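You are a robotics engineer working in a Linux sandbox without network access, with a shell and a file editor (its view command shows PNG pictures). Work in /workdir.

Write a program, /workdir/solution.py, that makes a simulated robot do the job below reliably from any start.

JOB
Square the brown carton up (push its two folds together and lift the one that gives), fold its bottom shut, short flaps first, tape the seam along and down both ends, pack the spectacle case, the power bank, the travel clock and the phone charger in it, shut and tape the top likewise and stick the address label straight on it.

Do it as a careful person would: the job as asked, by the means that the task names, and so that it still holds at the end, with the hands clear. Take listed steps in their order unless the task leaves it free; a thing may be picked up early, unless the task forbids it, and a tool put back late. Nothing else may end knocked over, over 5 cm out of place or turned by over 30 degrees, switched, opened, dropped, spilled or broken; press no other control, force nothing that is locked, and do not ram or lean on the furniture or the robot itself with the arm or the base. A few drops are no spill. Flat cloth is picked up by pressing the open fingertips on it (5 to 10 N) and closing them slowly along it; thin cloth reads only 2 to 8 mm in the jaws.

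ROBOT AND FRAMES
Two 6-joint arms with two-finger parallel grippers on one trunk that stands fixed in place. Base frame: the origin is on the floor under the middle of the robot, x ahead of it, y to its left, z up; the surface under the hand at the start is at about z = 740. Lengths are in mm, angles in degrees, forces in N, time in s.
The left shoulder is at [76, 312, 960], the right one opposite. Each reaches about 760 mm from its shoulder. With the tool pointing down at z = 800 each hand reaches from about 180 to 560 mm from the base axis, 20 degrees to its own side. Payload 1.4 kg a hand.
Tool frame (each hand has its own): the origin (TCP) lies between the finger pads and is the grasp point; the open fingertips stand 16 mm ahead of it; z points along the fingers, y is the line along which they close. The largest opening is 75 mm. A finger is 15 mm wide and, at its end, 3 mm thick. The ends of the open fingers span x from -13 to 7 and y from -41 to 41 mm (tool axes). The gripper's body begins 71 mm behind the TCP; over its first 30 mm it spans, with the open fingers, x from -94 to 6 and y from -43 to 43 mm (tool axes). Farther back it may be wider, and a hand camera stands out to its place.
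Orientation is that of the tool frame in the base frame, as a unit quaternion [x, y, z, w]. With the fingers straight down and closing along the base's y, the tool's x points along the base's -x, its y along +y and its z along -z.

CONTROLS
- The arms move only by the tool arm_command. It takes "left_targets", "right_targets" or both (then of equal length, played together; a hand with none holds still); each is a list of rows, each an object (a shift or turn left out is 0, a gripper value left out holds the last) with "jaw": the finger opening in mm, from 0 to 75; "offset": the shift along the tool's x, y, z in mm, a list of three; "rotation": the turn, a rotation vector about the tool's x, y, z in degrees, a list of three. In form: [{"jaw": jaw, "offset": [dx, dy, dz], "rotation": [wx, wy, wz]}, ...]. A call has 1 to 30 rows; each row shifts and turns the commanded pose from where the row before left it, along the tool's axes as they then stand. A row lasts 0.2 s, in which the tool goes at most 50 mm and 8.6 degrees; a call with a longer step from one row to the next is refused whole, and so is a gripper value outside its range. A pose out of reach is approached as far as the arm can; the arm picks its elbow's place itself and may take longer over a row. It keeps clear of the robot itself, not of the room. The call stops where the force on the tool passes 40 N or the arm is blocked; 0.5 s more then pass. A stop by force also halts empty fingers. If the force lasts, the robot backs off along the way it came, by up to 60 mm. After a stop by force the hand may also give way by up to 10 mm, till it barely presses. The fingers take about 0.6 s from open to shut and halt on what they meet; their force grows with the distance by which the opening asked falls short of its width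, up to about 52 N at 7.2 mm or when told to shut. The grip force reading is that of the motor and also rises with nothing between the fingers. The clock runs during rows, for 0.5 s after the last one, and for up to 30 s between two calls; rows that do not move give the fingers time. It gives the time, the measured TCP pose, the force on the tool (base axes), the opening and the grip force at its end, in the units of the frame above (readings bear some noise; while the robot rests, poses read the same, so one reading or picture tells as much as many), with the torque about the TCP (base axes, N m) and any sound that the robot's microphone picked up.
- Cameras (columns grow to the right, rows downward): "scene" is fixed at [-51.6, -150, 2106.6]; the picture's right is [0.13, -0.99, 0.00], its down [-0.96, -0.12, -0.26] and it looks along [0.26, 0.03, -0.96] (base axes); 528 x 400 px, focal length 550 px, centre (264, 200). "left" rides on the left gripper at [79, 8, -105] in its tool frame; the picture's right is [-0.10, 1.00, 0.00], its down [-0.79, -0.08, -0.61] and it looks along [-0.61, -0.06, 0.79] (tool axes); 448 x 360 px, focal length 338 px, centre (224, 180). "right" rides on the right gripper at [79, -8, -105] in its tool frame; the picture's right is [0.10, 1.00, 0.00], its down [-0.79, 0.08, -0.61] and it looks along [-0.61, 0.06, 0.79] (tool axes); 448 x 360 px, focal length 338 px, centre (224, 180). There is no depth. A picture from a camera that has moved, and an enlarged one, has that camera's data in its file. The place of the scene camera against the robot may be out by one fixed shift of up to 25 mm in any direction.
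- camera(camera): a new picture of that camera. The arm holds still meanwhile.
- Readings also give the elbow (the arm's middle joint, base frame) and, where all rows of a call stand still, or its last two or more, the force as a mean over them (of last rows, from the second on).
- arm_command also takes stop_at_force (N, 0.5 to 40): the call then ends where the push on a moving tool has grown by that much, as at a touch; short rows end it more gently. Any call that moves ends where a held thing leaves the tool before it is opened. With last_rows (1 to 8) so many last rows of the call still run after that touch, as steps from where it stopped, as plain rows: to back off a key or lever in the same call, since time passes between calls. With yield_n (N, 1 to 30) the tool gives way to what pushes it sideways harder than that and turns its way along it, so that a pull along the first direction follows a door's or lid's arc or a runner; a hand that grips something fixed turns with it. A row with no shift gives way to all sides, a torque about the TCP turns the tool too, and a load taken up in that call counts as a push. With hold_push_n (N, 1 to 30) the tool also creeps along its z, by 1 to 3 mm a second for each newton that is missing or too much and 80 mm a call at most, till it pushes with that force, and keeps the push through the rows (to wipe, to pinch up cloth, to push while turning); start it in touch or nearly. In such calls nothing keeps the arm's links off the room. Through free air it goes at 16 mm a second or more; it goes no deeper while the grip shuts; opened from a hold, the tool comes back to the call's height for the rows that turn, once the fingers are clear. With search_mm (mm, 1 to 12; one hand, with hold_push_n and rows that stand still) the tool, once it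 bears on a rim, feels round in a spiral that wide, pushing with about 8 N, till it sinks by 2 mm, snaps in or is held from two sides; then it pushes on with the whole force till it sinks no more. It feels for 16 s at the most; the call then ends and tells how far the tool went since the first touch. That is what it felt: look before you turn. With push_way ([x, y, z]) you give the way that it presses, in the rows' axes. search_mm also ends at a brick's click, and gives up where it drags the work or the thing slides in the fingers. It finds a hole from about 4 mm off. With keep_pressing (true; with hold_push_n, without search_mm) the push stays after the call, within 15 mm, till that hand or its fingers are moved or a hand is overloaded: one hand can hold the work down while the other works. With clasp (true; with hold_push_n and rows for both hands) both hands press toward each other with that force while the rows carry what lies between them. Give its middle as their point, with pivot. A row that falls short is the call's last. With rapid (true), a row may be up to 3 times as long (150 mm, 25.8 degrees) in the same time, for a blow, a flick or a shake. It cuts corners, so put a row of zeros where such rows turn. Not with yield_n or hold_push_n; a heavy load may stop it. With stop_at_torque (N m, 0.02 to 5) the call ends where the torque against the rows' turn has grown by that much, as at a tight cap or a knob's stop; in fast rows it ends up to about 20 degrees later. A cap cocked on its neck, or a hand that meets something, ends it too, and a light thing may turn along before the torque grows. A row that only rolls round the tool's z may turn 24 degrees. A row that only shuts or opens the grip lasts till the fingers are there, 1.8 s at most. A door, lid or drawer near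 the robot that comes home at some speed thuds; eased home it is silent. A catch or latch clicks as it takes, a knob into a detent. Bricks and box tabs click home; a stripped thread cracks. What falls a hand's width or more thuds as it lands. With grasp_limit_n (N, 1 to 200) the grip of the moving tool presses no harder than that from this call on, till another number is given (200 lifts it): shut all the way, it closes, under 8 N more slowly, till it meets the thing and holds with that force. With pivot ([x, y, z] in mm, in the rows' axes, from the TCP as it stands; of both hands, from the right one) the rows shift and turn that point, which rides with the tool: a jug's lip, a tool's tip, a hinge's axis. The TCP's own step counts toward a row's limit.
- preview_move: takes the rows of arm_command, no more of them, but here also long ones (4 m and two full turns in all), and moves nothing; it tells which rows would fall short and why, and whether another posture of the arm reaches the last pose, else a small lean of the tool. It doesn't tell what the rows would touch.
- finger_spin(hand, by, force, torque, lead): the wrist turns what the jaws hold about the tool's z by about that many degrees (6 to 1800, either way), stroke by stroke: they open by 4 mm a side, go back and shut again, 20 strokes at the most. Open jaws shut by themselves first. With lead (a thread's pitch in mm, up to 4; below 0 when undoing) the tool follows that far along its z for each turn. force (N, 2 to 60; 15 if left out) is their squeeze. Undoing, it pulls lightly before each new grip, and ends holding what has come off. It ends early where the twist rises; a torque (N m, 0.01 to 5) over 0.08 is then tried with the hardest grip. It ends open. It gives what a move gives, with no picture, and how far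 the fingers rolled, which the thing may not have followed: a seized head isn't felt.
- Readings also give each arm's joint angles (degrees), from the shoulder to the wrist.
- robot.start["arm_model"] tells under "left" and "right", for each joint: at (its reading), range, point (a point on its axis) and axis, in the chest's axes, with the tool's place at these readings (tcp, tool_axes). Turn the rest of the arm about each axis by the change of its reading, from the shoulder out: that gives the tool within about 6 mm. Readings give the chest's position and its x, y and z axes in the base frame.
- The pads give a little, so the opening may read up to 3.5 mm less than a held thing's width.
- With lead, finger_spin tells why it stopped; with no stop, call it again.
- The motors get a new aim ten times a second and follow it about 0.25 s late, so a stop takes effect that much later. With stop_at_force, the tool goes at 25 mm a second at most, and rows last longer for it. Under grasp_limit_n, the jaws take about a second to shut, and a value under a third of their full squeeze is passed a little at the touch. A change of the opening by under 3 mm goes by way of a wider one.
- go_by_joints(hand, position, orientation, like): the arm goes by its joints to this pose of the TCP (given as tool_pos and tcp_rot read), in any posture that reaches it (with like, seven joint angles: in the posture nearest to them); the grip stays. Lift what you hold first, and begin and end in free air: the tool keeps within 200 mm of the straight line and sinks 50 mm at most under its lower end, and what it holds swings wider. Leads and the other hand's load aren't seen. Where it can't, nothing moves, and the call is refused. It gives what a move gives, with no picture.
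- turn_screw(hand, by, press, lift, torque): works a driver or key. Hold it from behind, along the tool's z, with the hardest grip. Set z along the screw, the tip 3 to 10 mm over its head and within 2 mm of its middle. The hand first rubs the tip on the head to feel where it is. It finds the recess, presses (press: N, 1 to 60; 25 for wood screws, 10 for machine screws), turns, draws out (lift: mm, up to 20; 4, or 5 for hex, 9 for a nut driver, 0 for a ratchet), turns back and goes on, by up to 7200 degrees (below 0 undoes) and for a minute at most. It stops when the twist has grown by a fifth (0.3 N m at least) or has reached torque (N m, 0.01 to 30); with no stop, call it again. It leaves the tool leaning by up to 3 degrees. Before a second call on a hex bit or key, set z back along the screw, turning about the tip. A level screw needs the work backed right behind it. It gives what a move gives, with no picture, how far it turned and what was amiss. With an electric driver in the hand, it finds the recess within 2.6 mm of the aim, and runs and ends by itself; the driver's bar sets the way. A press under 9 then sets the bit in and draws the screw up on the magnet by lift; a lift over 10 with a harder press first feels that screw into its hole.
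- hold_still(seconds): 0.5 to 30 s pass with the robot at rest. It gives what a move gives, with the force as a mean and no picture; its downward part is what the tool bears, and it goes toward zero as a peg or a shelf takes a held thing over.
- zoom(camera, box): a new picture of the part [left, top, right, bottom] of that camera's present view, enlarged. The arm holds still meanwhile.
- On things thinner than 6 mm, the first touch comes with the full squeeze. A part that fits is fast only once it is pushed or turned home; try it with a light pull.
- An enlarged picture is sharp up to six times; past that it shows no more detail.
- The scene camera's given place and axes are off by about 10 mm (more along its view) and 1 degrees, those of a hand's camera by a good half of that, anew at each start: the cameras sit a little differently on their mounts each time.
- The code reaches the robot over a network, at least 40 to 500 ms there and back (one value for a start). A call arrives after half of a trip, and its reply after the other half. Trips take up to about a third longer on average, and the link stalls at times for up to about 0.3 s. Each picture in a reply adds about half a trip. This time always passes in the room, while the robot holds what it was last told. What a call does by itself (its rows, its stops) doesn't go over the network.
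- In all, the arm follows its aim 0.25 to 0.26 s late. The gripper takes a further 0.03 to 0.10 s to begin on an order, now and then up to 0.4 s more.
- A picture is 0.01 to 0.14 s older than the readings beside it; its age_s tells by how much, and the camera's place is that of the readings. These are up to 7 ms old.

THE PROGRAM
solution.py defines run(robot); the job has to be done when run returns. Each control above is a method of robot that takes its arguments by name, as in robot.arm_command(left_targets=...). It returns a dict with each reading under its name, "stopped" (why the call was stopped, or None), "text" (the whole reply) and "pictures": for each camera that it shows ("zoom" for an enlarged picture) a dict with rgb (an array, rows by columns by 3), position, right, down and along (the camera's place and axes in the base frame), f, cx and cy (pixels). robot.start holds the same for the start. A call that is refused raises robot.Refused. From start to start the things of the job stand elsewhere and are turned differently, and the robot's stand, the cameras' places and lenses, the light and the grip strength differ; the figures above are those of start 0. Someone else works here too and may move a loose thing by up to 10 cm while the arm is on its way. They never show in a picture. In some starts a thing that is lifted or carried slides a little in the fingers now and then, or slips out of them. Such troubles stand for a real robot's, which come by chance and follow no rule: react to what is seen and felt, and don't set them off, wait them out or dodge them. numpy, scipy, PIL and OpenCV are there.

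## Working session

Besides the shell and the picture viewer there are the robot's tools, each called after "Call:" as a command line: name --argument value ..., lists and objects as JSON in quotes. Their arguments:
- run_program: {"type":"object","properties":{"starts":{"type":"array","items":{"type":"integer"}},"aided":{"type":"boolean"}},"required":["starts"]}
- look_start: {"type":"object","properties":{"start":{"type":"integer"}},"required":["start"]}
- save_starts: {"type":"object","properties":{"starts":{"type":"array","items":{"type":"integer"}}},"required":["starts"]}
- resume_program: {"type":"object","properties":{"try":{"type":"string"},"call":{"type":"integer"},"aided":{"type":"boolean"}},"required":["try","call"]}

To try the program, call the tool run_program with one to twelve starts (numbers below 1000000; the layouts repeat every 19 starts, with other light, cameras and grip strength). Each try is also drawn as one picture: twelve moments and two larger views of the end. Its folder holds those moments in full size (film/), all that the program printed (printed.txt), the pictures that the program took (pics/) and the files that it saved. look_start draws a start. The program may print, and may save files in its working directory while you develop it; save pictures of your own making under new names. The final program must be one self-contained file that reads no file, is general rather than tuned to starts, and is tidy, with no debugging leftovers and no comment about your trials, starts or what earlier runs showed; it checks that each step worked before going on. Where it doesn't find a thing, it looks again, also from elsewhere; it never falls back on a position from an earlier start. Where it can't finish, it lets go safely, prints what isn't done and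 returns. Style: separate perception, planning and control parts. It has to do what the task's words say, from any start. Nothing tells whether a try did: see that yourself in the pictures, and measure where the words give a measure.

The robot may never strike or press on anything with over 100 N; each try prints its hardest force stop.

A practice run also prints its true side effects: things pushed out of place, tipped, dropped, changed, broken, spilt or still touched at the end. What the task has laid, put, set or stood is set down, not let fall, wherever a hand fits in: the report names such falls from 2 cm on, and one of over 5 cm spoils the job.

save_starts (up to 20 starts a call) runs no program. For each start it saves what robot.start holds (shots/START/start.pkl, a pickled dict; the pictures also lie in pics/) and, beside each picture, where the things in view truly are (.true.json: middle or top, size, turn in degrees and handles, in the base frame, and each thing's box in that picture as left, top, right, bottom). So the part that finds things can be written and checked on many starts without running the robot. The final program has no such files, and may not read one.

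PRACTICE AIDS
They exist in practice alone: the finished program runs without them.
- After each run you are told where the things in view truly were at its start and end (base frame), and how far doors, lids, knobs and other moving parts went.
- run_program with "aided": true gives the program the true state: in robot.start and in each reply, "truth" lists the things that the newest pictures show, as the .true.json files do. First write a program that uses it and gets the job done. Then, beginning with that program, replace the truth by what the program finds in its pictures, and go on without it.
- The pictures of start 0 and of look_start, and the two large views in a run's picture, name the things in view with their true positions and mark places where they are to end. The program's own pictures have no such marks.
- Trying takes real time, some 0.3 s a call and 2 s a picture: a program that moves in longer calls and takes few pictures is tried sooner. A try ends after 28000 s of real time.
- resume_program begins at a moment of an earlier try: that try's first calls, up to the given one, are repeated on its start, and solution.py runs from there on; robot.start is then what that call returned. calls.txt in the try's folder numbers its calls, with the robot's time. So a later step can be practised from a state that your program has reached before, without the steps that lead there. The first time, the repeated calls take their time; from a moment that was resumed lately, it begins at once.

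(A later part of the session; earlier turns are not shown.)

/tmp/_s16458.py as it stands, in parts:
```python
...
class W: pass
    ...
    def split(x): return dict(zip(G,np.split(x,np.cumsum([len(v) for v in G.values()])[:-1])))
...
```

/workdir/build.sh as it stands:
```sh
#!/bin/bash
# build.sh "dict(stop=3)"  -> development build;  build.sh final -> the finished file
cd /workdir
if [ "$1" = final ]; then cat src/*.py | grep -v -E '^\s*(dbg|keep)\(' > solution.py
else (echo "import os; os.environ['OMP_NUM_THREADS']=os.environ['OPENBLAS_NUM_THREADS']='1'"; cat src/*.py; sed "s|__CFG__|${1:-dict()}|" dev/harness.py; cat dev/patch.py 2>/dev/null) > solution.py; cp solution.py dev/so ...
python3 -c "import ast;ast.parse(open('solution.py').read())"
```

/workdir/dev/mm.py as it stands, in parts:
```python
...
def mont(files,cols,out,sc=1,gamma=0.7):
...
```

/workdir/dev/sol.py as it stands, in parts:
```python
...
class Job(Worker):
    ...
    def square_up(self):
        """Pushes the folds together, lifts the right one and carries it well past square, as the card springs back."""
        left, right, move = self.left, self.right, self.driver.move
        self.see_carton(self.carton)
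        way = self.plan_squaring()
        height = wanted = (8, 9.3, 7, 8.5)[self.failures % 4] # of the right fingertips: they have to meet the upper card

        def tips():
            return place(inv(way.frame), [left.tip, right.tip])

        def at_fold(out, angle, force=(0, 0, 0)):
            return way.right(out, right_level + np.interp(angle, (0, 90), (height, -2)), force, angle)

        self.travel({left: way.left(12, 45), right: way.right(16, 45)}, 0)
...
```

```bash
cd /workdir && for r in 107_start49 108_start60 109_start100 110_start112; do echo $r $(grep -c "did not run on" runs/$r/solution.py); done; grep -h "did not run on" -B1 runs/108_start60/solution.py; cat runs/107_start49/printed.txt runs/107_start50/printed.txt runs/108_start60/printed.txt | cut -c1-250; grep -n "roll \[-122.8\|roll .* -122.8 \|roll .* -120.6 " -B12 -A6 runs/107_start49/log.txt | cut -c1-130 | grep -v "^[0-9]*-  " | head -50; sed -n 36,62p dev/harness.py | cut -c1-260
```

```text
107_start49 1
108_start60 1
109_start100 1
110_start112 1
        if 'snap' in self.driver.sounds or (laying and 'rip' not in self.driver.sounds):
            raise Setback('the tape did not run on')
1@51 2@80 3@121 4@137 5@167 6@192 7@211 8@229 <270 the tape did not run on> <316 the tape did not run on> 9@400 10@413 11@427 12@475 13@518 14@566 15@610 16@642 17@662 18@719 19@732 20@750 21@777 22@782 23@784 real 2658 cpu 176
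1@50 2@79 3@95 <111 stopped in row 3 (right hand): the held thing left the tool;> 4@143 5@173 6@186 7@217 8@236 <276 the tape did not run on> 9@353 10@369 11@383 12@428 13@475 14@528 15@579 16@610 17@630 18@690 FAIL 18 taking the label 694 ValueError
real 2495 cpu 214
1@51 2@81 3@156 4@173 5@204 6@217 7@249 8@269 9@339 10@359 11@373 12@443 13@489 14@540 15@584 16@615 17@634 <684 the tape did not run on> 18@764 19@779 20@797 21@821 22@826 23@828 real 2557 cpu 212
310-# 259 grasp [ 0.4  0.1 -1.4]
311-# 260 spot tape gun 0.9 395,-612/14 err 1.5,0.9/-2.1
312-261 arm r[344,-644,762] w22 bbf:91 bw:90 carton 315,-122,866 y-89 t90 fbf:91 lbf:94 lw:90 rbf:95 rw:90? 
313-262 arm r[345,-640,830] w22 bbf:91 bw:90 carton 316,-122,866 y-89 t90 fbf:91 lbf:94 lw:90 rbf:95 rw:90? 
314-263 arm r[370,-571,955] w22 bbf:91 bw:90 carton 316,-122,866 y-89 t90 fbf:91 lbf:94 lw:90 rbf:95 rw:90? 
315-264 arm r[397,-448,1016] w22 bbf:91 bw:90 carton 316,-122,866 y-89 t90 fbf:91 lbf:94 lw:90 rbf:95 rw:90? 
316-265 arm r[397,-390,1015] w22 bbf:91 bw:90 carton 316,-122,866 y-89 t90 fbf:91 lbf:94 lw:90 rbf:95 rw:90? 
317-266 arm r[398,-391,1014] w22 bbf:91 bw:90 carton 316,-122,866 y-89 t90 fbf:91 lbf:94 lw:90 rbf:95 rw:90? 
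318-267 arm r[399,-390,1020] w22 bbf:91 bw:90 carton 316,-122,866 y-89 t90 fbf:91 lbf:94 lw:90 rbf:95 rw:90? 
319-268 arm r[399,-392,1020] w22 bbf:91 bw:90 carton 316,-122,866 y-89 t90 fbf:91 lbf:94 lw:90 rbf:95 rw:90? 
320-269 arm r[398,-378,1030] w22 bbf:91 bw:90 carton 316,-122,866 y-89 t90 fbf:91 lbf:94 lw:90 rbf:95 rw:90? 
321-270 arm r[397,-378,1063] w22 bbf:91 bw:90 carton 316,-122,866 y-89 t90 fbf:91 lbf:94 lw:90 rbf:95 rw:90? 
322:# 270 roll [  -1.4 -122.8   -0.2] [-1.4  2.6  1.8]  bbf:91 bw:90 carton 316,-122,866 y-89 t90 fbf:91 lbf:94 lw:90 rbf:95 rw:90
323-# 270 SETBACK the tape did not run on | <lambda>:2664 tape:2458 lay_strip:2474 roll:2443
324-271 arm r[397,-378,1063] w22 bbf:91 bw:90 carton 316,-122,866 y-89 t90 fbf:91 lbf:94 lw:90 rbf:95 rw:90? 
325-272 arm l[380,-22,942] w37 r[396,-378,1065] w22 bbf:84 bw:90 carton 316,-123,866 y-89 t90 fbf:81 lbf:94 lw:90 rbf:95 rw:90? 
326-273 arm l[376,-20,1006] w36 bbf:53 bw:90 carton 315,-123,866 y-89 t90 fbf:53 lbf:94 lw:90 rbf:95 rw:90? 
327-274 arm r[393,-389,1126] w22 bbf:53 bw:90 carton 315,-123,866 y-89 t90 fbf:53 lbf:94 lw:90 rbf:95 rw:90? 
328-275 arm l[269,381,1017] w36 bbf:53 bw:90 carton 315,-123,866 y-89 t90 fbf:53 lbf:94 lw:90 rbf:95 rw:90? 
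--
365-# 305 grasp [-1.6  1.9 -2.1]
366-# 306 spot tape gun 0.9 408,-619/12 err 1.3,2.1/-1.6
367-307 arm r[356,-648,761] w22 bbf:90 btf:3? bw:90 carton 316,-123,866 y-89 t90 fbf:91 lbf:94 lw:90 rbf:95 rw:90? 
368-308 arm r[365,-649,840] w22 bbf:90 btf:3? bw:90 carton 316,-123,866 y-89 t90 fbf:91 lbf:94 lw:90 rbf:95 rw:90? 
369-309 arm r[406,-592,1001] w22 bbf:90 btf:3? bw:90 carton 316,-123,866 y-89 t90 fbf:91 lbf:94 lw:90 rbf:95 rw:90? 
370-310 arm r[403,-450,1016] w22 bbf:90 btf:3? bw:90 carton 316,-123,866 y-89 t90 fbf:91 lbf:94 lw:90 rbf:95 rw:90? 
371-311 arm r[402,-390,1017] w22 bbf:90 btf:3? bw:90 carton 316,-123,866 y-89 t90 fbf:91 lbf:94 lw:90 rbf:95 rw:90? 
372-312 arm r[404,-392,1016] w22 bbf:90 btf:3? bw:90 carton 316,-123,866 y-89 t90 fbf:91 lbf:94 lw:90 rbf:95 rw:90? 
373-313 arm r[403,-391,1024] w22 bbf:90 btf:3? bw:90 carton 316,-123,866 y-89 t90 fbf:91 lbf:94 lw:90 rbf:95 rw:90? 
374-314 arm r[402,-395,1015] w22 bbf:90 btf:3? bw:90 carton 316,-123,866 y-89 t90 fbf:91 lbf:94 lw:90 rbf:95 rw:90? 
375-315 arm r[400,-378,1023] w22 bbf:90 btf:3? bw:90 carton 316,-123,866 y-89 t90 fbf:91 lbf:94 lw:90 rbf:95 rw:90? 
376-316 arm r[400,-379,1056] w22 bbf:90 btf:3? bw:90 carton 316,-123,866 y-89 t90 fbf:91 lbf:94 lw:90 rbf:95 rw:90? 
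377:# 316 roll [  -4.7 -120.6   -6.1] [-4.8  4.7 -4.1]  bbf:90 btf:3? bw:90 carton 316,-123,866 y-89 t90 fbf:91 lbf:94 lw:90 rbf:9
378-# 316 SETBACK the tape did not run on | <lambda>:2664 tape:2458 lay_strip:2474 roll:2443
379-317 arm r[400,-379,1056] w22 bbf:90 btf:3? bw:90 carton 316,-123,866 y-89 t90 fbf:91 lbf:94 lw:90 rbf:95 rw:90? 
380-318 arm l[384,-22,943] w37 r[399,-379,1054] w22 bbf:82 btf:3? bw:90 carton 317,-123,866 y-89 t90 fbf:80 lbf:94 lw:90 rbf:95 rw
381-319 arm l[382,-18,1006] w36 bbf:53 btf:3? bw:90 carton 315,-123,866 y-89 t90 fbf:53 lbf:94 lw:90 rbf:95 rw:90? 
382-320 arm r[402,-408,1104] w22 bbf:53 btf:3? bw:90 carton 316,-123,866 y-89 t90 fbf:53 lbf:94 lw:90 rbf:95 rw:90? 
383-321 arm l[269,380,1017] w36 bbf:53 btf:3? bw:90 carton 316,-123,866 y-89 t90 fbf:53 lbf:94 lw:90 rbf:95 rw:90? 
        if 'now' in t and abs(t['now']) > 2.5 and not names: o.append(''.join(w[0] for w in k.split()) + ':%.0f' % t['now'] + '?' * (t['n'] < _H.n))
        if k in names or (k == 'brown carton' and not names): o.append('%s %d,%d,%d y%d t%d' % (k[-6:], *t['centre'], t['yaw'], t['tilt']) + '?' * (t['n'] < _H.n))
    return ' '.join(sorted(o))
def vs_truth(th, pose):
    t = T(th.name) or T('red ' + th.name)
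    if pose is None: return 'none'
    p = place(pose, (-141.5, 51, 0) if 'gun' in th.name else (0, 0, 0))[:2]; o = '%.0f,%.0f/%.0f' % (*p, heading(pose))
    return o + (' err %.1f,%.1f/%.1f' % (*(p - t['centre'][:2]), wrap(heading(pose) - t['yaw'] - 90 * ('gun' not in th.name), th.symmetry)) if t else '')
def carton_vs_truth(c):
    o = '%.0f,%.0f/%.1f c%.1f f%s' % (c.x, c.y, c.yaw, c.corner, np.round(c.flaps).astype(int)); t = T('brown carton')
    if not t: return o
    e = min((c.wall(k)[0][:3, 3] - t['centre'] for k in (0, 1)), key=norm)
    return o + ' err %s | %s' % (e, tr())
class _Spy:
    def __init__(s, r): s._r = r; s.start = r.start; s.Refused = r.Refused; s._see(r.start)
    def _see(s, r):
        for t in r.get('truth') or []: _H.truth[t['name'].replace('brown carton ', '')] = dict(t, n=_H.n)
        if 'left_tool_pos' in r: _H.last = r
    def __getattr__(s, name):
        def call(**kw):
            try: r = getattr(s._r, name)(**kw)
            except s.Refused as e: dbg('REFUSED', name, e); raise
            _H.n += 1; s._see(r)
            ex = ' | '.join(l for l in r['text'].split('\n') if not l.startswith(('left_', 'right_', 'chest', 'clock', 'left joints', 'right joints', 'stops so far')))
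            if name not in ('camera', 'zoom', 'preview_move'): print(_H.n, name[:3], ' '.join(f"{h[0]}{np.round(r[h+'_tool_pos']).astype(int).tolist()} w{r[h+'_width']:.0f}".replace(', ', ',') for h in ('left', 'right') if h + '_targets' in kw or kw.get('hand'
            return r
        return call
```

```bash
cd /workdir && ls runs/117_start207/pics | grep png | sed -n 74,84p | tr '\n' ' '; python3 - <<'E'
import sys; sys.path.insert(0,'dev'); from mm import *
fs=sorted(glob.glob('runs/117_start207/pics/*.png'))
i=[k for k,f in enumerate(fs) if f.endswith('411_left.png')][0]
j=[k for k,f in enumerate(fs) if k>i+1 and f.endswith('left.png')][0]
mont(fs[i:i+2]+fs[j:j+2],4,'v/a.png',0.85)
E
sed -n 1,305p src/65_handling.py | grep -v -E '^\s*(dbg|keep)\('
```

```text
411_left.png 412_right.png 415_left.png 416_right.png 425_right.png 428_right.png 431_right.png 434_right.png 475_left.png 476_right.png 488_left.png def best_starts(spots, penalty):
    """The two places (x, y, yaw) at some spots for which a penalty is least."""
    return sorted([(*spot, yaw) for spot in spots for yaw in (0, -45, -90, 45)],
                  key=lambda start: penalty(on_table(*start)))[:2]


class Worker:
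    """Joins perception, planning and the driver into the acts that the steps of the job are made of."""

    HOVER = 70.0
    SWEEP = ((290, 280, -150), (580, 230, -100), (580, 0, -330), (480, 120, -560), (420, 340, -740),
             (290, 0, -550), (240, 130, -350))      # spots to look at: x, then y for each hand
    BETWEEN_HANDS = list(product(range(240, 480, 30), range(10, 170, 30)))      # spots that both hands can reach

    def __init__(self, robot):
        self.rng = np.random.default_rng(0)
        self.driver = Driver(robot)
        self.hands = self.left, self.right = self.driver.hands
        self.planner = Planner(self.hands, self.rng)
        self.table = self.carton = self.leaflet = None
        self.items, self.gun, self.feeder = goods(), Gun(), Feeder()
        self.carton_views = []      # the pictures in which the carton was last found
        self.possible = []          # other states that the carton may be in if the present step fails
        self.lost = []              # things that have to be looked for
        self.failures = 0           # how often the present step has failed

    def note(self, thing):
        """Tells the planner where a thing or the carton now is."""
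        if isinstance(thing, Carton):
            self.carton = thing
        self.planner.obstacles[thing.name] = thing.boxes()

    def unpacked(self):
        return [item for item in self.items
                if (np.abs(place(inv(self.carton.pose), item.pose[:3, 3])) > (WIDTH / 2, LENGTH / 2, LONG_WALL)).any()]

    def both(self, aims_for):
        return {hand: aims_for(hand.side) for hand in self.hands}

    def travel(self, goals, jaw=None, rest=0):
        """Takes one hand or both through free air to postures or aims, by another way if the robot refuses one."""
        goals = {hand: hand.solve(goal.pose) if isinstance(goal, Aim) else goal for hand, goal in goals.items()}
        for _ in range(2):
            with suppress(FellShort):
                return self.swing_to(goals, jaw, rest)
            for hand in goals:
                self.edge_away(hand, 30)
        self.swing_to(goals, jaw, rest)

    def swing_to(self, goals, jaw, rest):
        speed = BRISK if any(hand.load for hand in goals) else FAST
        widest = max([hand.width for hand in goals] + [jaw or 0])
        for hand in goals:
            if not hand.in_step and self.planner.gap(hand, hand.joints) > 15:
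                self.driver.get_in_step(hand)
            if jaw is not None and jaw < widest - 5 and self.planner.room_gap(hand, goals[hand], widest) < 15:
                self.driver.play({one: [replace(one.aim, jaw=jaw)] for one in goals}, rest=1)
                widest = jaw
        if len(goals) == 2 and self.planner.free_together(goals, widest):
            self.driver.swing({hand: [goal] for hand, goal in goals.items()}, jaw, speed, rest)
            return
        for hand in sorted(goals, key=lambda hand: -self.planner.arm_gap(hand, goals[hand])):
            self.driver.swing({hand: self.planner.route(hand, goals[hand], widest)}, jaw, speed, rest)

    def stand_aside(self, *hands):
        self.travel({hand: aside(hand.side) for hand in hands})

    def look(self, sights):
        """Takes a picture with each hand named, given (points to see, eye point) for it."""
        border = np.clip(np.mean([eye[1] for _, eye in sights.values()]), -215, 215) if len(sights) == 2 else None
        self.travel({hand: self.planner.look_posture(hand, targets, vec(*eye), border)
                     for hand, (targets, eye) in sights.items()}, OPEN)
        return self.driver.views(sights)

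    def sweep_table(self, scatter=0.0):
        views = []
        for x, *ys in self.SWEEP:
            views += self.look({hand: (vec(x, y, TABLE) + np.outer((-70, 0, 70), (0, 1, 0)),
                                       vec(140 + 0.35 * x, max(0.7 * y + 90 * hand.side, -540), 1140)
                                       + scatter * self.rng.normal(size=3)) for hand, y in zip(self.hands, ys)})
        return views

    def spot(self, thing, views, near=None, doubt=None):
        """Looks for a thing in some views and notes it if it is there."""
        def likely(spot):
            return (self.table.may_hold(spot) and min(reach_to(side, spot) for side in thing.SIDES) < 760
                    and (near is None or norm(spot - thing.solids()[0].mean(axis=0)[:2]) < near))

        others = [other for other in (self.feeder, *self.items) if other is not thing and other.pose is not None]
        behind = [self.leaflet.corners()] * ('red' not in thing.colours)
        if 'white' in thing.colours:
            behind += [box.corners() for other in others for box in other.boxes()]
        matches = [find_thing(thing, views, behind, likely, doubt)]
        if 'white' in thing.colours and thing in self.items:
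            matches.append(find_thing(thing, [view.evenly_lit() for view in views], behind, likely, doubt))
        pose, quality = max(matches, key=lambda match: match[1])
        if quality < 0.45:
            return False
        thing.pose = pose
        self.note(thing)
        return True

    def seek(self, things):
        """Looks over the whole table for things, again from elsewhere for those that it misses."""
        for scatter in (0, 40, 70):
            views = self.sweep_table(scatter)
            things = [thing for thing in things if not self.spot(thing, views)]
            if not things:
                return
        raise Setback('not found: ' + ', '.join(thing.name for thing in things))

    def inspect(self, hand, thing):
        """Has a close look at a thing, and looks round for it if it is no longer there."""
        middle = np.vstack(thing.solids()).mean(axis=0)
        towards = -radial(hand.side, middle)
        for height, scatter in ((290, 0), (400, 0), (380, 70), (380, 70)):
            targets = np.vstack(thing.solids())[::5] + scatter * self.rng.normal(size=3) * (1, 1, 0)
            if self.spot(thing, self.look({hand: (targets, middle + 80 * towards + height * UP)}), near=200):
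                return
        self.seek([thing])

    def see_carton(self, expected, loose=(), hands=None, others=()):
        """Finds the carton about as it is expected, or in one of some other states. Looks from further places
        if it matches badly."""
        self.note(expected)
        self.planner.obstacles['carton'] += [box for other in others for box in other.boxes()]
        frame, self.carton_views = on_table(expected.x, expected.y, expected.yaw), []
        corners = np.vstack([box.corners() for box in self.planner.obstacles['carton']])
        for scatter, enough in ((0, 0.86), (50, 0.8), (70, 0.72)):
            sights = {hand: (corners[hand.side * (corners[:, 1] - expected.y) > -150],
                             place(frame, (-150, 260 * hand.side, 380 + 0.45 * np.ptp(corners[:, 2])))
                             + scatter * self.rng.normal(size=3))
                      for hand in hands or self.hands if not hand.load}
            self.carton_views += self.look(sights)
            matches = [find_carton(state, self.carton_views, loose, 60 + scatter) for state in (expected, *others)]
            found, quality = max(matches, key=lambda match: match[1] + 0.015 * (match is matches[0]))
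            if quality > enough:
                self.note(found)
                self.possible = []
                return
        raise Setback('the carton is not as it should be')

    def displaced(self, hand, thing, grip, doubt=30):
        """How far, and by what angle, a look from where the hand is finds a grip on a thing to have moved."""
        before = thing.pose
        if not self.spot(thing, self.driver.views([hand], swung=doubt > 1), 130, doubt):
            return vec(np.inf, np.inf)
        turned = heading(inv(before) @ thing.pose)
        thing.pose = thing.pose @ rz(wrap(turned, thing.symmetry) - turned)
        return vec(*apart(before @ grip, thing.pose @ grip))

    def hover(self, hand, thing, grip, sure):
        """Brings the open hand over its grip on a thing; tells whether the thing is still there."""
        self.travel({hand: Aim(thing.pose @ grip).moved(self.HOVER * UP)}, OPEN)
        return sure or (self.displaced(hand, thing, grip) < (15, 12)).all()

    def grasp(self, hand, thing, grip, sure):
        """From over the grip, goes down and shuts the fingers on a thing; tells whether they have it as planned."""
        aim = Aim(thing.pose @ grip, thing.jaw, at=(0, 0, 0))
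        self.driver.move({hand: aim.moved(38 * UP)}, BRISK)
        self.driver.settle(hand, tolerance=2)
        self.driver.move({hand: aim})
        if hand.error()[2] < 9:
            self.driver.settle(hand, tolerance=2)
            if ((sure or (self.displaced(hand, thing, grip, doubt=1) < 20).all())
                    and abs(self.driver.grip(hand, 0) + 1.5 - thing.width) < 4.5):
                return True
        self.let_go(hand, thing.jaw)
        thing.pose = aim.pose @ inv(grip)
        return False

    def let_go(self, hand, jaw):
        hand.load = Load()
        self.driver.move({hand: hand.here()})
        self.driver.grip(hand, jaw)
        self.driver.move({hand: hand.aim.moved(self.HOVER * UP)}, BRISK)

    def lift(self, hand, thing, grip):
        self.planner.obstacles.pop(thing.name, None)
        hand.load = thing.load(grip)
        self.driver.move({hand: hand.aim.moved(self.HOVER * UP)}, BRISK)

    def set_down(self, hand, thing, grip, pose):
        """Carries a held thing to a pose on the table, or as near as the arm reaches, and lets go of it there."""
        pose = max((shift(*by * radial(hand.side, pose[:, 3])) @ pose for by in (0, -6, -12, -24)),
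                   key=lambda pose: min(hand.margin(hand.solve(shift(z=self.HOVER) @ pose @ grip)), 0))
        aim = Aim(pose @ grip, at=(0, 0, 0))
        self.travel({hand: aim.moved(self.HOVER * UP)})
        self.driver.move({hand: aim.moved(18 * UP)}, BRISK)
        if norm(hand.error()) > 16:     # it has turned in the fingers and touches early; a lighter grip lets it turn back
            self.driver.grip(hand, thing.width - 2)
        self.driver.move({hand: aim.moved(-6 * UP)}, 1.5 * CREEP)
        if hand.error()[2] > 22 and thing in self.items and apart(pose, thing.pose)[0] > 30:
            self.driver.move({hand: aim.moved(self.HOVER * UP)}, BRISK)
            self.lost += [other for other in self.unpacked() if other is not thing]
            raise Setback(f'something lies where the {thing.name} is to go')
        self.let_go(hand, thing.jaw)
        thing.pose = pose
        self.note(thing)

    def crowding(self, thing, pose, zones=(), room=35):
        """A cost for laying a thing at a pose: near the table's edge, in a zone to keep free or close to others."""
        corners = np.vstack([box.corners()[::2] for box in thing.boxes(pose)])
        points = (corners[:, None] + corners).reshape(-1, 3) / 2 + 10 * UP
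        others = [box for other in (self.feeder, self.gun, self.carton, *self.items) if other is not thing
                  for box in self.planner.obstacles.get(other.name, ())] + [self.leaflet]
        inside = self.table.room([pose[:, 3]])
        return (shortfall(min(box.distance(points).min() for box in others), room)
                + sum(shortfall(zone.distance(points).min(), 12) for zone in zones)
                + shortfall(self.table.room(corners), -12) + shortfall(inside, 38) + max(70 - inside, 0) / 15)

    def best_side(self, hand, item, pose, grip, spare_reach=0):
        """Of the grips that are alike by an item's symmetry, the easiest with the item at a pose, and its cost."""
        grips = [rz(angle) @ grip for angle in range(0, 360, item.symmetry)]
        farthest = self.HOVER * UP + spare_reach * radial(hand.side, pose[:, 3])
        costs = [self.planner.strain({hand: [Aim(pose @ one, item.jaw).moved(by) for by in (0 * UP, farthest)]},
                                     (item.name,), ('table',), alone=True)
                 if abs(hand.solve(pose @ one)[5]) < 140 else np.inf for one in grips]
        return grips[np.argmin(costs)], min(costs)

    def push_out(self, hand, item):
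        """Pushes an item away from the robot's deck or the feeder, beside which the open hand has no room."""
        def penalty(heading, **_):
            pose = shift(*along(rz(heading), 60)) @ item.pose
            return self.crowding(item, pose, room=10) + shortfall(self.elbow_room(item, pose), 65) / 4

        plans = [self.planner.best(lambda **settings: {hand: pushing_out(item, **settings)},
                                   dict(heading=(heading, 20), lean=(22, 8), tilt=(0, 20), turned=(turned, 8)),
                                   penalty, touching=('table',), ignore=(item.name,), alone=True)
                 for heading in sorted(range(0, 360, 45), key=penalty)[:2] for turned in (90, -90)]
        over, *further = pushing_out(item, **min(plans, key=lambda plan: plan[1])[0])
        self.travel({hand: over}, 0, rest=3)
        self.driver.settle(hand, tolerance=2)
        self.driver.move({hand: further})
        self.inspect(hand, item)

    def elbow_room(self, item, pose):
        """How far an item at a pose is from what overhangs the table: the robot's deck and the label."""
        over = item.solids(pose)[0] * (1, 1, 0) + (TABLE + Feeder.LABEL[2]) * UP
        return min(box.distance(over).min() for box in (DECK, *self.feeder.boxes()))

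    def plan_shift(self, hand, item, starts, penalty, pushes=2):
        """The grip and the pose for moving an item to about one of some places (x, y, yaw)."""
        plans = []
        for quarters, (x, y, yaw) in product(range(0, 4, item.symmetry // 90), starts):
            def paths(x, y, yaw, tilt, roll):
                grip = item_grip(item, quarters, tilt, roll)
                return {hand: [Aim(pose @ grip, item.jaw).moved(up * UP) for up in (0, self.HOVER)
                               for pose in (item.pose, on_table(x, y, yaw - 90 * quarters))]}

            if abs(hand.solve(item.pose @ item_grip(item, quarters))[5]) < 120 - 30 * (item.symmetry == 90):
                settings = dict(x=(x, 30), y=(y, 30), yaw=(yaw, 40), tilt=(0, 18), roll=(0, 6))
                chosen, cost = self.planner.best(
                    paths, settings, lambda x, y, yaw, **_: penalty(on_table(x, y, yaw)),
                    ignore=(item.name,), touching=('table',), alone=True)
                plans.append((item_grip(item, quarters, chosen['tilt'], chosen['roll']),
                              on_table(chosen['x'], chosen['y'], chosen['yaw'] - 90 * quarters), cost))
        grip, pose, cost = min(plans, key=lambda plan: plan[2])
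        if cost - penalty(pose) > 9 and pushes and self.elbow_room(item, item.pose) < 50:
            self.push_out(hand, item)
            return self.plan_shift(hand, item, starts, penalty, pushes - 1)
        if cost > 120 * (1 + self.failures):
            raise Setback(f'the {item.name} is out of the {hand.name} arm\'s reach')
        return grip, pose

    def carry(self, hand, item, spots, penalty):
        """Takes an item to near that one of some spots at which a penalty is least."""
        self.stand_aside(self.planner.other(hand))
        starts = best_starts(spots, penalty)
        self.set_down(hand, item, *self.pick_up(hand, item, lambda: self.plan_shift(hand, item, starts, penalty)))

    def move_item(self, item, spots, penalty):
        """The left hand moves an item. The right one brings it first if it lies too far over on its side."""
        from_left, from_right = (reach_to(hand.side, item.pose[:, 3]) for hand in self.hands)
        if from_left > max(from_right, 595):
            self.carry(self.right, item, self.BETWEEN_HANDS,
                       lambda pose: self.crowding(item, pose, room=25) + (norm(pose[:2, 3] - (340, 70)) / 60) ** 2)
        self.carry(self.left, item, spots, penalty)

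    def pick_up(self, hand, thing, plan):
        """Lifts a thing by the grip that `plan` gives first; plans anew if the thing is found to have moved."""
        if self.failures > 1:
            self.inspect(hand, thing)
        sure = False    # that the thing has not moved, and only looked so from close by, in the hand's shadow
        for _ in range(4):
            grip, *further = plan()
            before = thing.pose
            if self.hover(hand, thing, grip, sure) and self.grasp(hand, thing, grip, sure):
                self.lift(hand, thing, grip)
                return (grip, *further)
            if sure and thing.size[0] < 1.3 * thing.size[1]:
                thing.pose = thing.pose @ rz(90)    # its length may have been taken for its width
            self.inspect(hand, thing)
            sure = not sure and apart(before, thing.pose)[0] < 9
        raise Setback(f'the {thing.name} could not be gripped')
```

View /workdir/v/a.png

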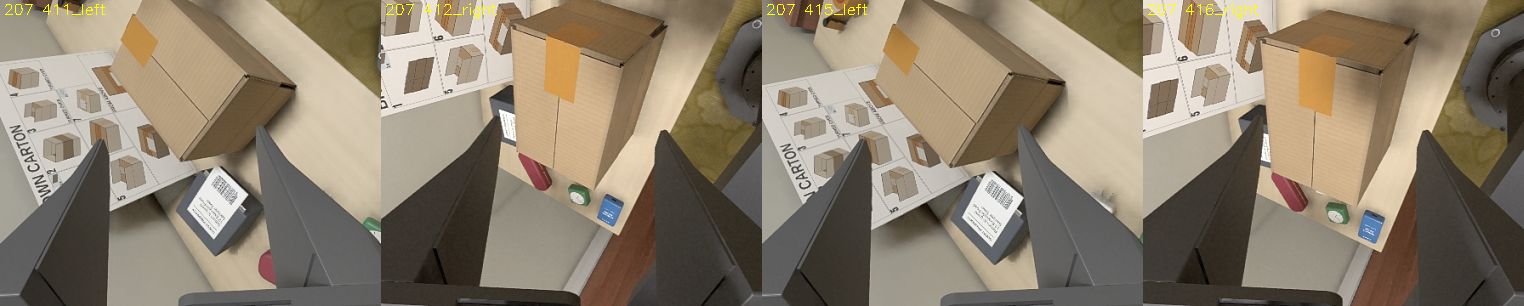

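```bash
cd /workdir && grep -l "did not give\|slid off the fold" runs/1[01]*/printed.txt | xargs grep -o "did not give\|slid off the fold"; python3 - <<'E'
import sys; sys.path.insert(0,'dev'); from mm import *
mont(['runs/117_start207/pics/475_left.png','runs/117_start207/pics/476_right.png'],2,'v/a.png',0.8)
import re
H=[]
for f in sorted(glob.glob('runs/1[01]*_start*/log.txt')):
    lev=con=None
    for m in open(f):
        t=m.replace('[',' ').replace(']',' ').split()
        if len(t)>8 and t[0]=='#':
            if t[2]=='levels': lev=float(t[8])
            if t[2]=='contact': con=float(t[8])
            if t[2]=='over' and con: H.append(round(con-lev,1))
print(sorted(H))
E
```

```text
runs/100_start3/printed.txt:slid off the fold
runs/100_start3/printed.txt:slid off the fold
runs/100_start3/printed.txt:slid off the fold
runs/100_start3/printed.txt:slid off the fold
runs/109_start107/printed.txt:did not give
runs/109_start107/printed.txt:slid off the fold
runs/118_start207/printed.txt:did not give
runs/118_start207/printed.txt:slid off the fold
[5.7, 6.3, 6.9, 6.9, 7.0, 7.0, 7.0, 7.0, 7.1, 7.1, 7.1, 7.1, 7.1, 7.2, 7.3, 7.3, 7.3, 7.3, 7.3, 7.4, 7.4, 7.4, 7.4, 7.4, 7.5, 7.5, 7.6, 7.6, 7.6, 7.7, 7.7, 7.7, 7.8, 7.8, 7.8, 7.9, 7.9, 8.0, 8.0, 8.0, 8.1, 8.1, 8.1, 8.1, 8.1, 8.1, 8.2, 8.2, 8.2, 8.2, 8.2, 8.2, 8.2, 8.2, 8.2, 8.2, 8.2, 8.3, 8.3, 8.3, 8.3, 8.4, 8.4, 8.4, 8.4, 8.4, 8.4, 8.5, 8.5, 8.6, 8.6, 8.6, 8.6, 8.6, 8.6, 8.6, 8.7, 8.8, 8.9, 8.9, 8.9, 9.0, 9.0, 9.0, 9.0, 9.1, 9.1, 9.1, 9.2, 9.8]
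```

View /workdir/v/a.png

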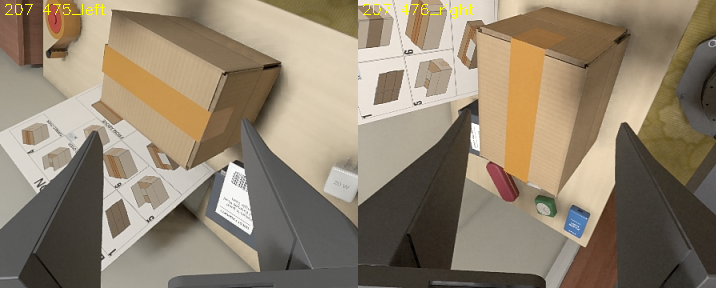

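```bash
cd /workdir && cat runs/109_start107/printed.txt; python3 - <<'E'
import sys; sys.path.insert(0,'dev'); from ed import *
rep("(8, 9.3, 7, 8.5)[self.failures % 4] # of","(8.3, 9.3, 7, 8.5)[self.failures % 4]     # of")
E
./build.sh final && python3 dev/lint.py; grep -n "dbg\|keep(\|open(\|truth" solution.py; grep -n -i -E "(#|\"\"\").*\b(trial|trials|start [0-9]|starts|run [0-9]|runs showed|earlier|layout)" solution.py | head; awk 'length>130' solution.py | wc -l; sed -n 1,30p solution.py; grep -n "^# \|^class " solution.py | tr '\n' ';' | cut -c1-2200; cp solution.py dev/final_122.py; rm -rf dev/src_122; cp -r src dev/src_122
```

```text
Setback: the fold did not give
Setback: the fingers slid off the fold
Setback: stopped in row 4 (right hand): the held thing left the tool; the commanded pose is now the measured one
The carton is packed, taped and labelled.
unused var side 1445 stance
unused var angle 1445 stance
0
"""Squares up a flat carton, shuts and tapes its bottom, packs it, shuts and tapes its top and labels it.

The parts, in order: geometry, models of the robot and the things, perception, planning, control, the job.
Lengths are in mm, angles in degrees, forces in N. A pose is a 4 x 4 matrix in the base frame.
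"""
import re
from contextlib import suppress
from copy import copy
from dataclasses import dataclass, field, replace
from itertools import combinations, product

import cv2
import numpy as np
from numpy.linalg import inv, norm
from scipy.interpolate import interp1d
from scipy.optimize import minimize
from scipy.sparse.csgraph import dijkstra
from scipy.spatial.distance import cdist
from scipy.spatial.transform import Rotation


class Setback(Exception):
    """A step did not work out."""


class FellShort(Setback):
    """The robot would not let an arm go all the way."""


# ======================================================================================================
22:class Setback(Exception):;26:class FellShort(Setback):;30:# ======================================================================================================;31:# GEOMETRY;32:# ======================================================================================================;162:class Box:;174:# ======================================================================================================;175:# MODEL OF THE ROBOT;176:# ======================================================================================================;297:class Load:;310:class Aim:;328:class Arm:;410:# ======================================================================================================;411:# MODELS OF THE THINGS;412:# ======================================================================================================;424:class Thing:;469:class Feeder(Thing):;490:class Gun(Thing):;525:class Carton:;579:# ======================================================================================================;580:# PERCEPTION;581:# ======================================================================================================;591:class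 View:;711:class Calibration:;757:# Colours as (log red/green, log blue/green) less those of the table top, which takes out each camera's cast.;832:class Silhouette:;1029:class TableTop:;1071:# ======================================================================================================;1072:# PLANNING;1073:# ======================================================================================================;1137:class Planner:;1340:class Squaring:;1383:class Tumble:;1433:class Folding:;1516:class ShortFolding(Folding):;1529:class LongFolding(Folding):;1569:class Taping:;1633:class Slot:;1641:class Packing:;1670:class Labelling:;1710:# ======================================================================================================;1711:# CONTROL;1712:# ======================================================================================================;1723:class Hand(Arm):;1772:class Driver:;1922:class Worker:;2255:# =======================================================================================
```

Call:
run_program --starts '[209,212,214,216,217,218,220,221,223,225,226,227]'

```text
start 209: the program ran to its end; ended at 1691 s after 690 calls; force stops 0; side effects: none; picture: runs/122_start209/film.png
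truly, at the start (base frame, mm): brown carton middle [270.0, -113.0, 742.0], turned -85.0 degrees; spectacle case middle [346.0, 208.0, 757.0], turned -148.0 degrees; brown carton inside top [226.0, -117.0, 818.0], turned -85.0 degrees; power bank middle [306.0, 68.0, 751.0], turned -61.0 degrees; travel clock middle [428.0, 79.0, 753.0], turned 6.0 degrees; phone charger middle [523.0, 230.0, 754.0], turned -112.0 degrees; address label middle [530.0, 94.0, 815.0], turned -96.0 degrees; brown carton left wall middle [267.0, -78.0, 748.0], turned to 2.0 degrees (shut 90.0, open 0.0); brown carton front top flap middle [359.0, -105.0, 742.0], turned to 0.0 degrees (shut 90.0, open 0.0); brown carton left top flap middle [352.0, -70.0, 748.0], turned to 0.0 degrees (shut 90.0, open 0.0); brown carton back wall middle [283.0, -262.0, 751.0], turned to 178.0 degrees (shut 90.0, open 0.0); brown carton back top flap middle [372.0, -254.0, 751.0], turned to 0.0 degrees (shut 90.0, open 0.0); brown carton front bottom flap middle [182.0, -120.0, 742.0], turned to 0.0 degrees (shut 90.0, open 0.0); brown carton left bottom flap middle [183.0, -85.0, 748.0], turned to 0.0 degrees (shut 90.0, open 0.0); brown carton back bottom flap middle [195.0, -270.0, 751.0], turned to 0.0 degrees (shut 90.0, open 0.0); brown carton right wall middle [286.0, -297.0, 744.0], turned to 2.0 degrees (shut 90.0, open 0.0)
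truly, at the end (base frame, mm): brown carton middle [482.0, -118.0, 792.0], turned -89.0 degrees; address label middle [374.0, -107.0, 845.0], turned -179.0 degrees; brown carton right top flap middle [407.0, -192.0, 839.0], turned to 90.0 degrees (shut 90.0, open 0.0); brown carton right wall middle [407.0, -231.0, 792.0], turned to 89.8 degrees (shut 90.0, open 0.0); brown carton back top flap middle [367.0, -119.0, 843.0], turned to 90.3 degrees (shut 90.0, open 0.0); red tape gun middle [408.0, -530.0, 769.0], turned 13.0 degrees; brown carton back wall middle [329.0, -120.0, 792.0], turned to 90.2 degrees (shut 90.0, open 0.0); brown carton front top flap middle [444.0, -118.0, 843.0], turned to 90.2 degrees (shut 90.0, open 0.0); carton leaflet middle [569.0, -210.0, 883.0], turned -90.0 degrees; brown carton left top flap middle [405.0, -45.0, 839.0], turned to 90.0 degrees (shut 90.0, open 0.0)
truly, parts that move: brown carton left wall turns from 90 (shut) to 0 (open) degrees: 2 at the start, 2 to 135 on the way, 89.8 at the end; brown carton front top flap turns from 90 (shut) to 0 (open) degrees: 0 at the start, -1.6 to 90.3 on the way, 90.2 at the end; brown carton left top flap turns from 90 (shut) to 0 (open) degrees: 0 at the start, 0 to 138.6 on the way, 90 at the end; brown carton back wall turns from 90 (shut) to 0 (open) degrees: 178 at the start, 45 to 178 on the way, 90.2 at the end; brown carton back top flap turns from 90 (shut) to 0 (open) degrees: 0 at the start, 0 to 90.3 on the way, 90.3 at the end; brown carton front bottom flap turns from 90 (shut) to 0 (open) degrees: 0 at the start, -0.2 to 90.7 on the way, 90 at the end; brown carton left bottom flap turns from 90 (shut) to 0 (open) degrees: 0 at the start, 0 to 158.3 on the way, 89.7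 at the end; brown carton back bottom flap turns from 90 (shut) to 0 (open) degrees: 0 at the start, 0 to 90.7 on the way, 90 at the end
The carton is packed, taped and labelled.

start 212: the program ran to its end; ended at 1710 s after 737 calls; force stops 0; side effects: none; picture: runs/122_start212/film.png
truly, at the start (base frame, mm): spectacle case middle [427.0, 91.0, 757.0], turned -119.0 degrees; brown carton inside top [440.0, -264.0, 818.0], turned -89.0 degrees; power bank middle [577.0, 191.0, 751.0], turned 172.0 degrees; travel clock middle [466.0, -63.0, 753.0], turned 156.0 degrees; phone charger middle [557.0, 1.0, 754.0], turned -57.0 degrees; address label middle [683.0, 41.0, 815.0], turned -95.0 degrees; brown carton left bottom flap middle [399.0, -229.0, 748.0], turned to 0.0 degrees (shut 90.0, open 0.0); brown carton front bottom flap middle [396.0, -265.0, 742.0], turned to 0.0 degrees (shut 90.0, open 0.0); brown carton back bottom flap middle [398.0, -415.0, 751.0], turned to 0.0 degrees (shut 90.0, open 0.0); brown carton left wall middle [484.0, -228.0, 748.0], turned to 2.0 degrees (shut 90.0, open 0.0); brown carton back wall middle [487.0, -413.0, 751.0], turned to 178.0 degrees (shut 90.0, open 0.0); brown carton right wall middle [488.0, -449.0, 744.0], turned to 2.0 degrees (shut 90.0, open 0.0); brown carton left top flap middle [569.0, -227.0, 748.0], turned to 0.0 degrees (shut 90.0, open 0.0); brown carton front top flap middle [574.0, -262.0, 742.0], turned to 0.0 degrees (shut 90.0, open 0.0); brown carton back top flap middle [576.0, -412.0, 751.0], turned to 0.0 degrees (shut 90.0, open 0.0); carton leaflet middle [705.0, -270.0, 883.0], turned -92.0 degrees
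truly, at the end (base frame, mm): brown carton middle [488.0, -117.0, 792.0], turned -90.0 degrees; address label middle [386.0, -113.0, 845.0], turned 180.0 degrees; brown carton right top flap middle [410.0, -192.0, 837.0], turned to 92.8 degrees (shut 90.0, open 0.0); brown carton right wall middle [411.0, -230.0, 792.0], turned to 88.4 degrees (shut 90.0, open 0.0); brown carton back top flap middle [372.0, -120.0, 843.0], turned to 90.3 degrees (shut 90.0, open 0.0); brown carton back wall middle [334.0, -120.0, 792.0], turned to 91.6 degrees (shut 90.0, open 0.0); brown carton front top flap middle [450.0, -117.0, 843.0], turned to 90.2 degrees (shut 90.0, open 0.0); brown carton left top flap middle [412.0, -45.0, 839.0], turned to 90.0 degrees (shut 90.0, open 0.0); red tape gun middle [522.0, -644.0, 769.0], turned 27.0 degrees
truly, parts that move: brown carton left bottom flap turns from 90 (shut) to 0 (open) degrees: 0 at the start, 0 to 154.8 on the way, 89.7 at the end; brown carton front bottom flap turns from 90 (shut) to 0 (open) degrees: 0 at the start, 0 to 90.5 on the way, 90 at the end; brown carton back bottom flap turns from 90 (shut) to 0 (open) degrees: 0 at the start, 0 to 90.5 on the way, 90 at the end; brown carton left wall turns from 90 (shut) to 0 (open) degrees: 2 at the start, 2 to 135 on the way, 88.4 at the end; brown carton back wall turns from 90 (shut) to 0 (open) degrees: 178 at the start, 45 to 178 on the way, 91.6 at the end; brown carton right wall turns from 90 (shut) to 0 (open) degrees: 2 at the start, 2 to 135 on the way, 88.4 at the end; brown carton left top flap turns from 90 (shut) to 0 (open) degrees: 0 at the start, 0 to 138.6 on the way, 90 at the end; brown carton front top flap turns from 90 (shut) to 0 (open) degrees: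 0 at the start, -1.4 to 90.4 on the way, 90.2 at the end
Setback: stopped in row 4 (right hand): the held thing left the tool; the commanded pose is now the measured one
The carton is packed, taped and labelled.

start 214: the program ran to its end; ended at 1899 s after 743 calls; force stops 0; side effects: none; picture: runs/122_start214/film.png
truly, at the start (base frame, mm): spectacle case middle [461.0, 238.0, 757.0], turned -118.0 degrees; brown carton inside top [375.0, -224.0, 818.0], turned -105.0 degrees; power bank middle [452.0, 32.0, 751.0], turned -114.0 degrees; travel clock middle [332.0, 158.0, 753.0], turned 22.0 degrees; phone charger middle [466.0, 133.0, 754.0], turned -9.0 degrees; address label middle [606.0, 150.0, 815.0], turned -81.0 degrees; brown carton left bottom flap middle [345.0, -180.0, 748.0], turned to 0.0 degrees (shut 90.0, open 0.0); brown carton front bottom flap middle [332.0, -212.0, 742.0], turned to 0.0 degrees (shut 90.0, open 0.0); brown carton left wall middle [427.0, -202.0, 748.0], turned to 2.0 degrees (shut 90.0, open 0.0); brown carton back bottom flap middle [292.0, -357.0, 751.0], turned to 0.0 degrees (shut 90.0, open 0.0); brown carton left top flap middle [509.0, -225.0, 748.0], turned to 0.0 degrees (shut 90.0, open 0.0); brown carton back wall middle [378.0, -381.0, 751.0], turned to 178.0 degrees (shut 90.0, open 0.0); brown carton back top flap middle [463.0, -404.0, 751.0], turned to 0.0 degrees (shut 90.0, open 0.0); carton leaflet middle [657.0, -279.0, 883.0], turned -90.0 degrees
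truly, at the end (base frame, mm): brown carton middle [499.0, -121.0, 792.0], turned -90.0 degrees; address label middle [392.0, -114.0, 845.0], turned 180.0 degrees; brown carton right top flap middle [423.0, -196.0, 839.0], turned to 89.9 degrees (shut 90.0, open 0.0); brown carton right wall middle [423.0, -235.0, 792.0], turned to 89.4 degrees (shut 90.0, open 0.0); brown carton back top flap middle [384.0, -124.0, 843.0], turned to 90.2 degrees (shut 90.0, open 0.0); brown carton back wall middle [346.0, -124.0, 792.0], turned to 90.6 degrees (shut 90.0, open 0.0); brown carton front top flap middle [461.0, -122.0, 843.0], turned to 90.1 degrees (shut 90.0, open 0.0); brown carton left top flap middle [422.0, -49.0, 839.0], turned to 89.9 degrees (shut 90.0, open 0.0); carton leaflet middle [657.0, -279.0, 883.0], turned -90.0 degrees; red tape gun middle [539.0, -601.0, 769.0], turned 0.0 degrees
truly, parts that move: brown carton left bottom flap turns from 90 (shut) to 0 (open) degrees: 0 at the start, 0 to 155.5 on the way, 89.7 at the end; brown carton front bottom flap turns from 90 (shut) to 0 (open) degrees: 0 at the start, -0.1 to 90.5 on the way, 90 at the end; brown carton left wall turns from 90 (shut) to 0 (open) degrees: 2 at the start, 2 to 135 on the way, 89.4 at the end; brown carton back bottom flap turns from 90 (shut) to 0 (open) degrees: 0 at the start, 0 to 90.6 on the way, 90 at the end; brown carton left top flap turns from 90 (shut) to 0 (open) degrees: 0 at the start, 0 to 138.6 on the way, 89.9 at the end; brown carton back wall turns from 90 (shut) to 0 (open) degrees: 178 at the start, 45 to 178 on the way, 90.6 at the end; brown carton back top flap turns from 90 (shut) to 0 (open) degrees: 0 at the start, -0.9 to 90.4 on the way, 90.2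 at the end; brown carton front top flap turns from 90 (shut) to 0 (open) degrees: 0 at the start, -3.3 to 90.4 on the way, 90.1 at the end
Setback: the tape did not run on
The carton is packed, taped and labelled.

start 216: the program ran to its end; ended at 1761 s after 661 calls; force stops 0; side effects: none; picture: runs/122_start216/film.png
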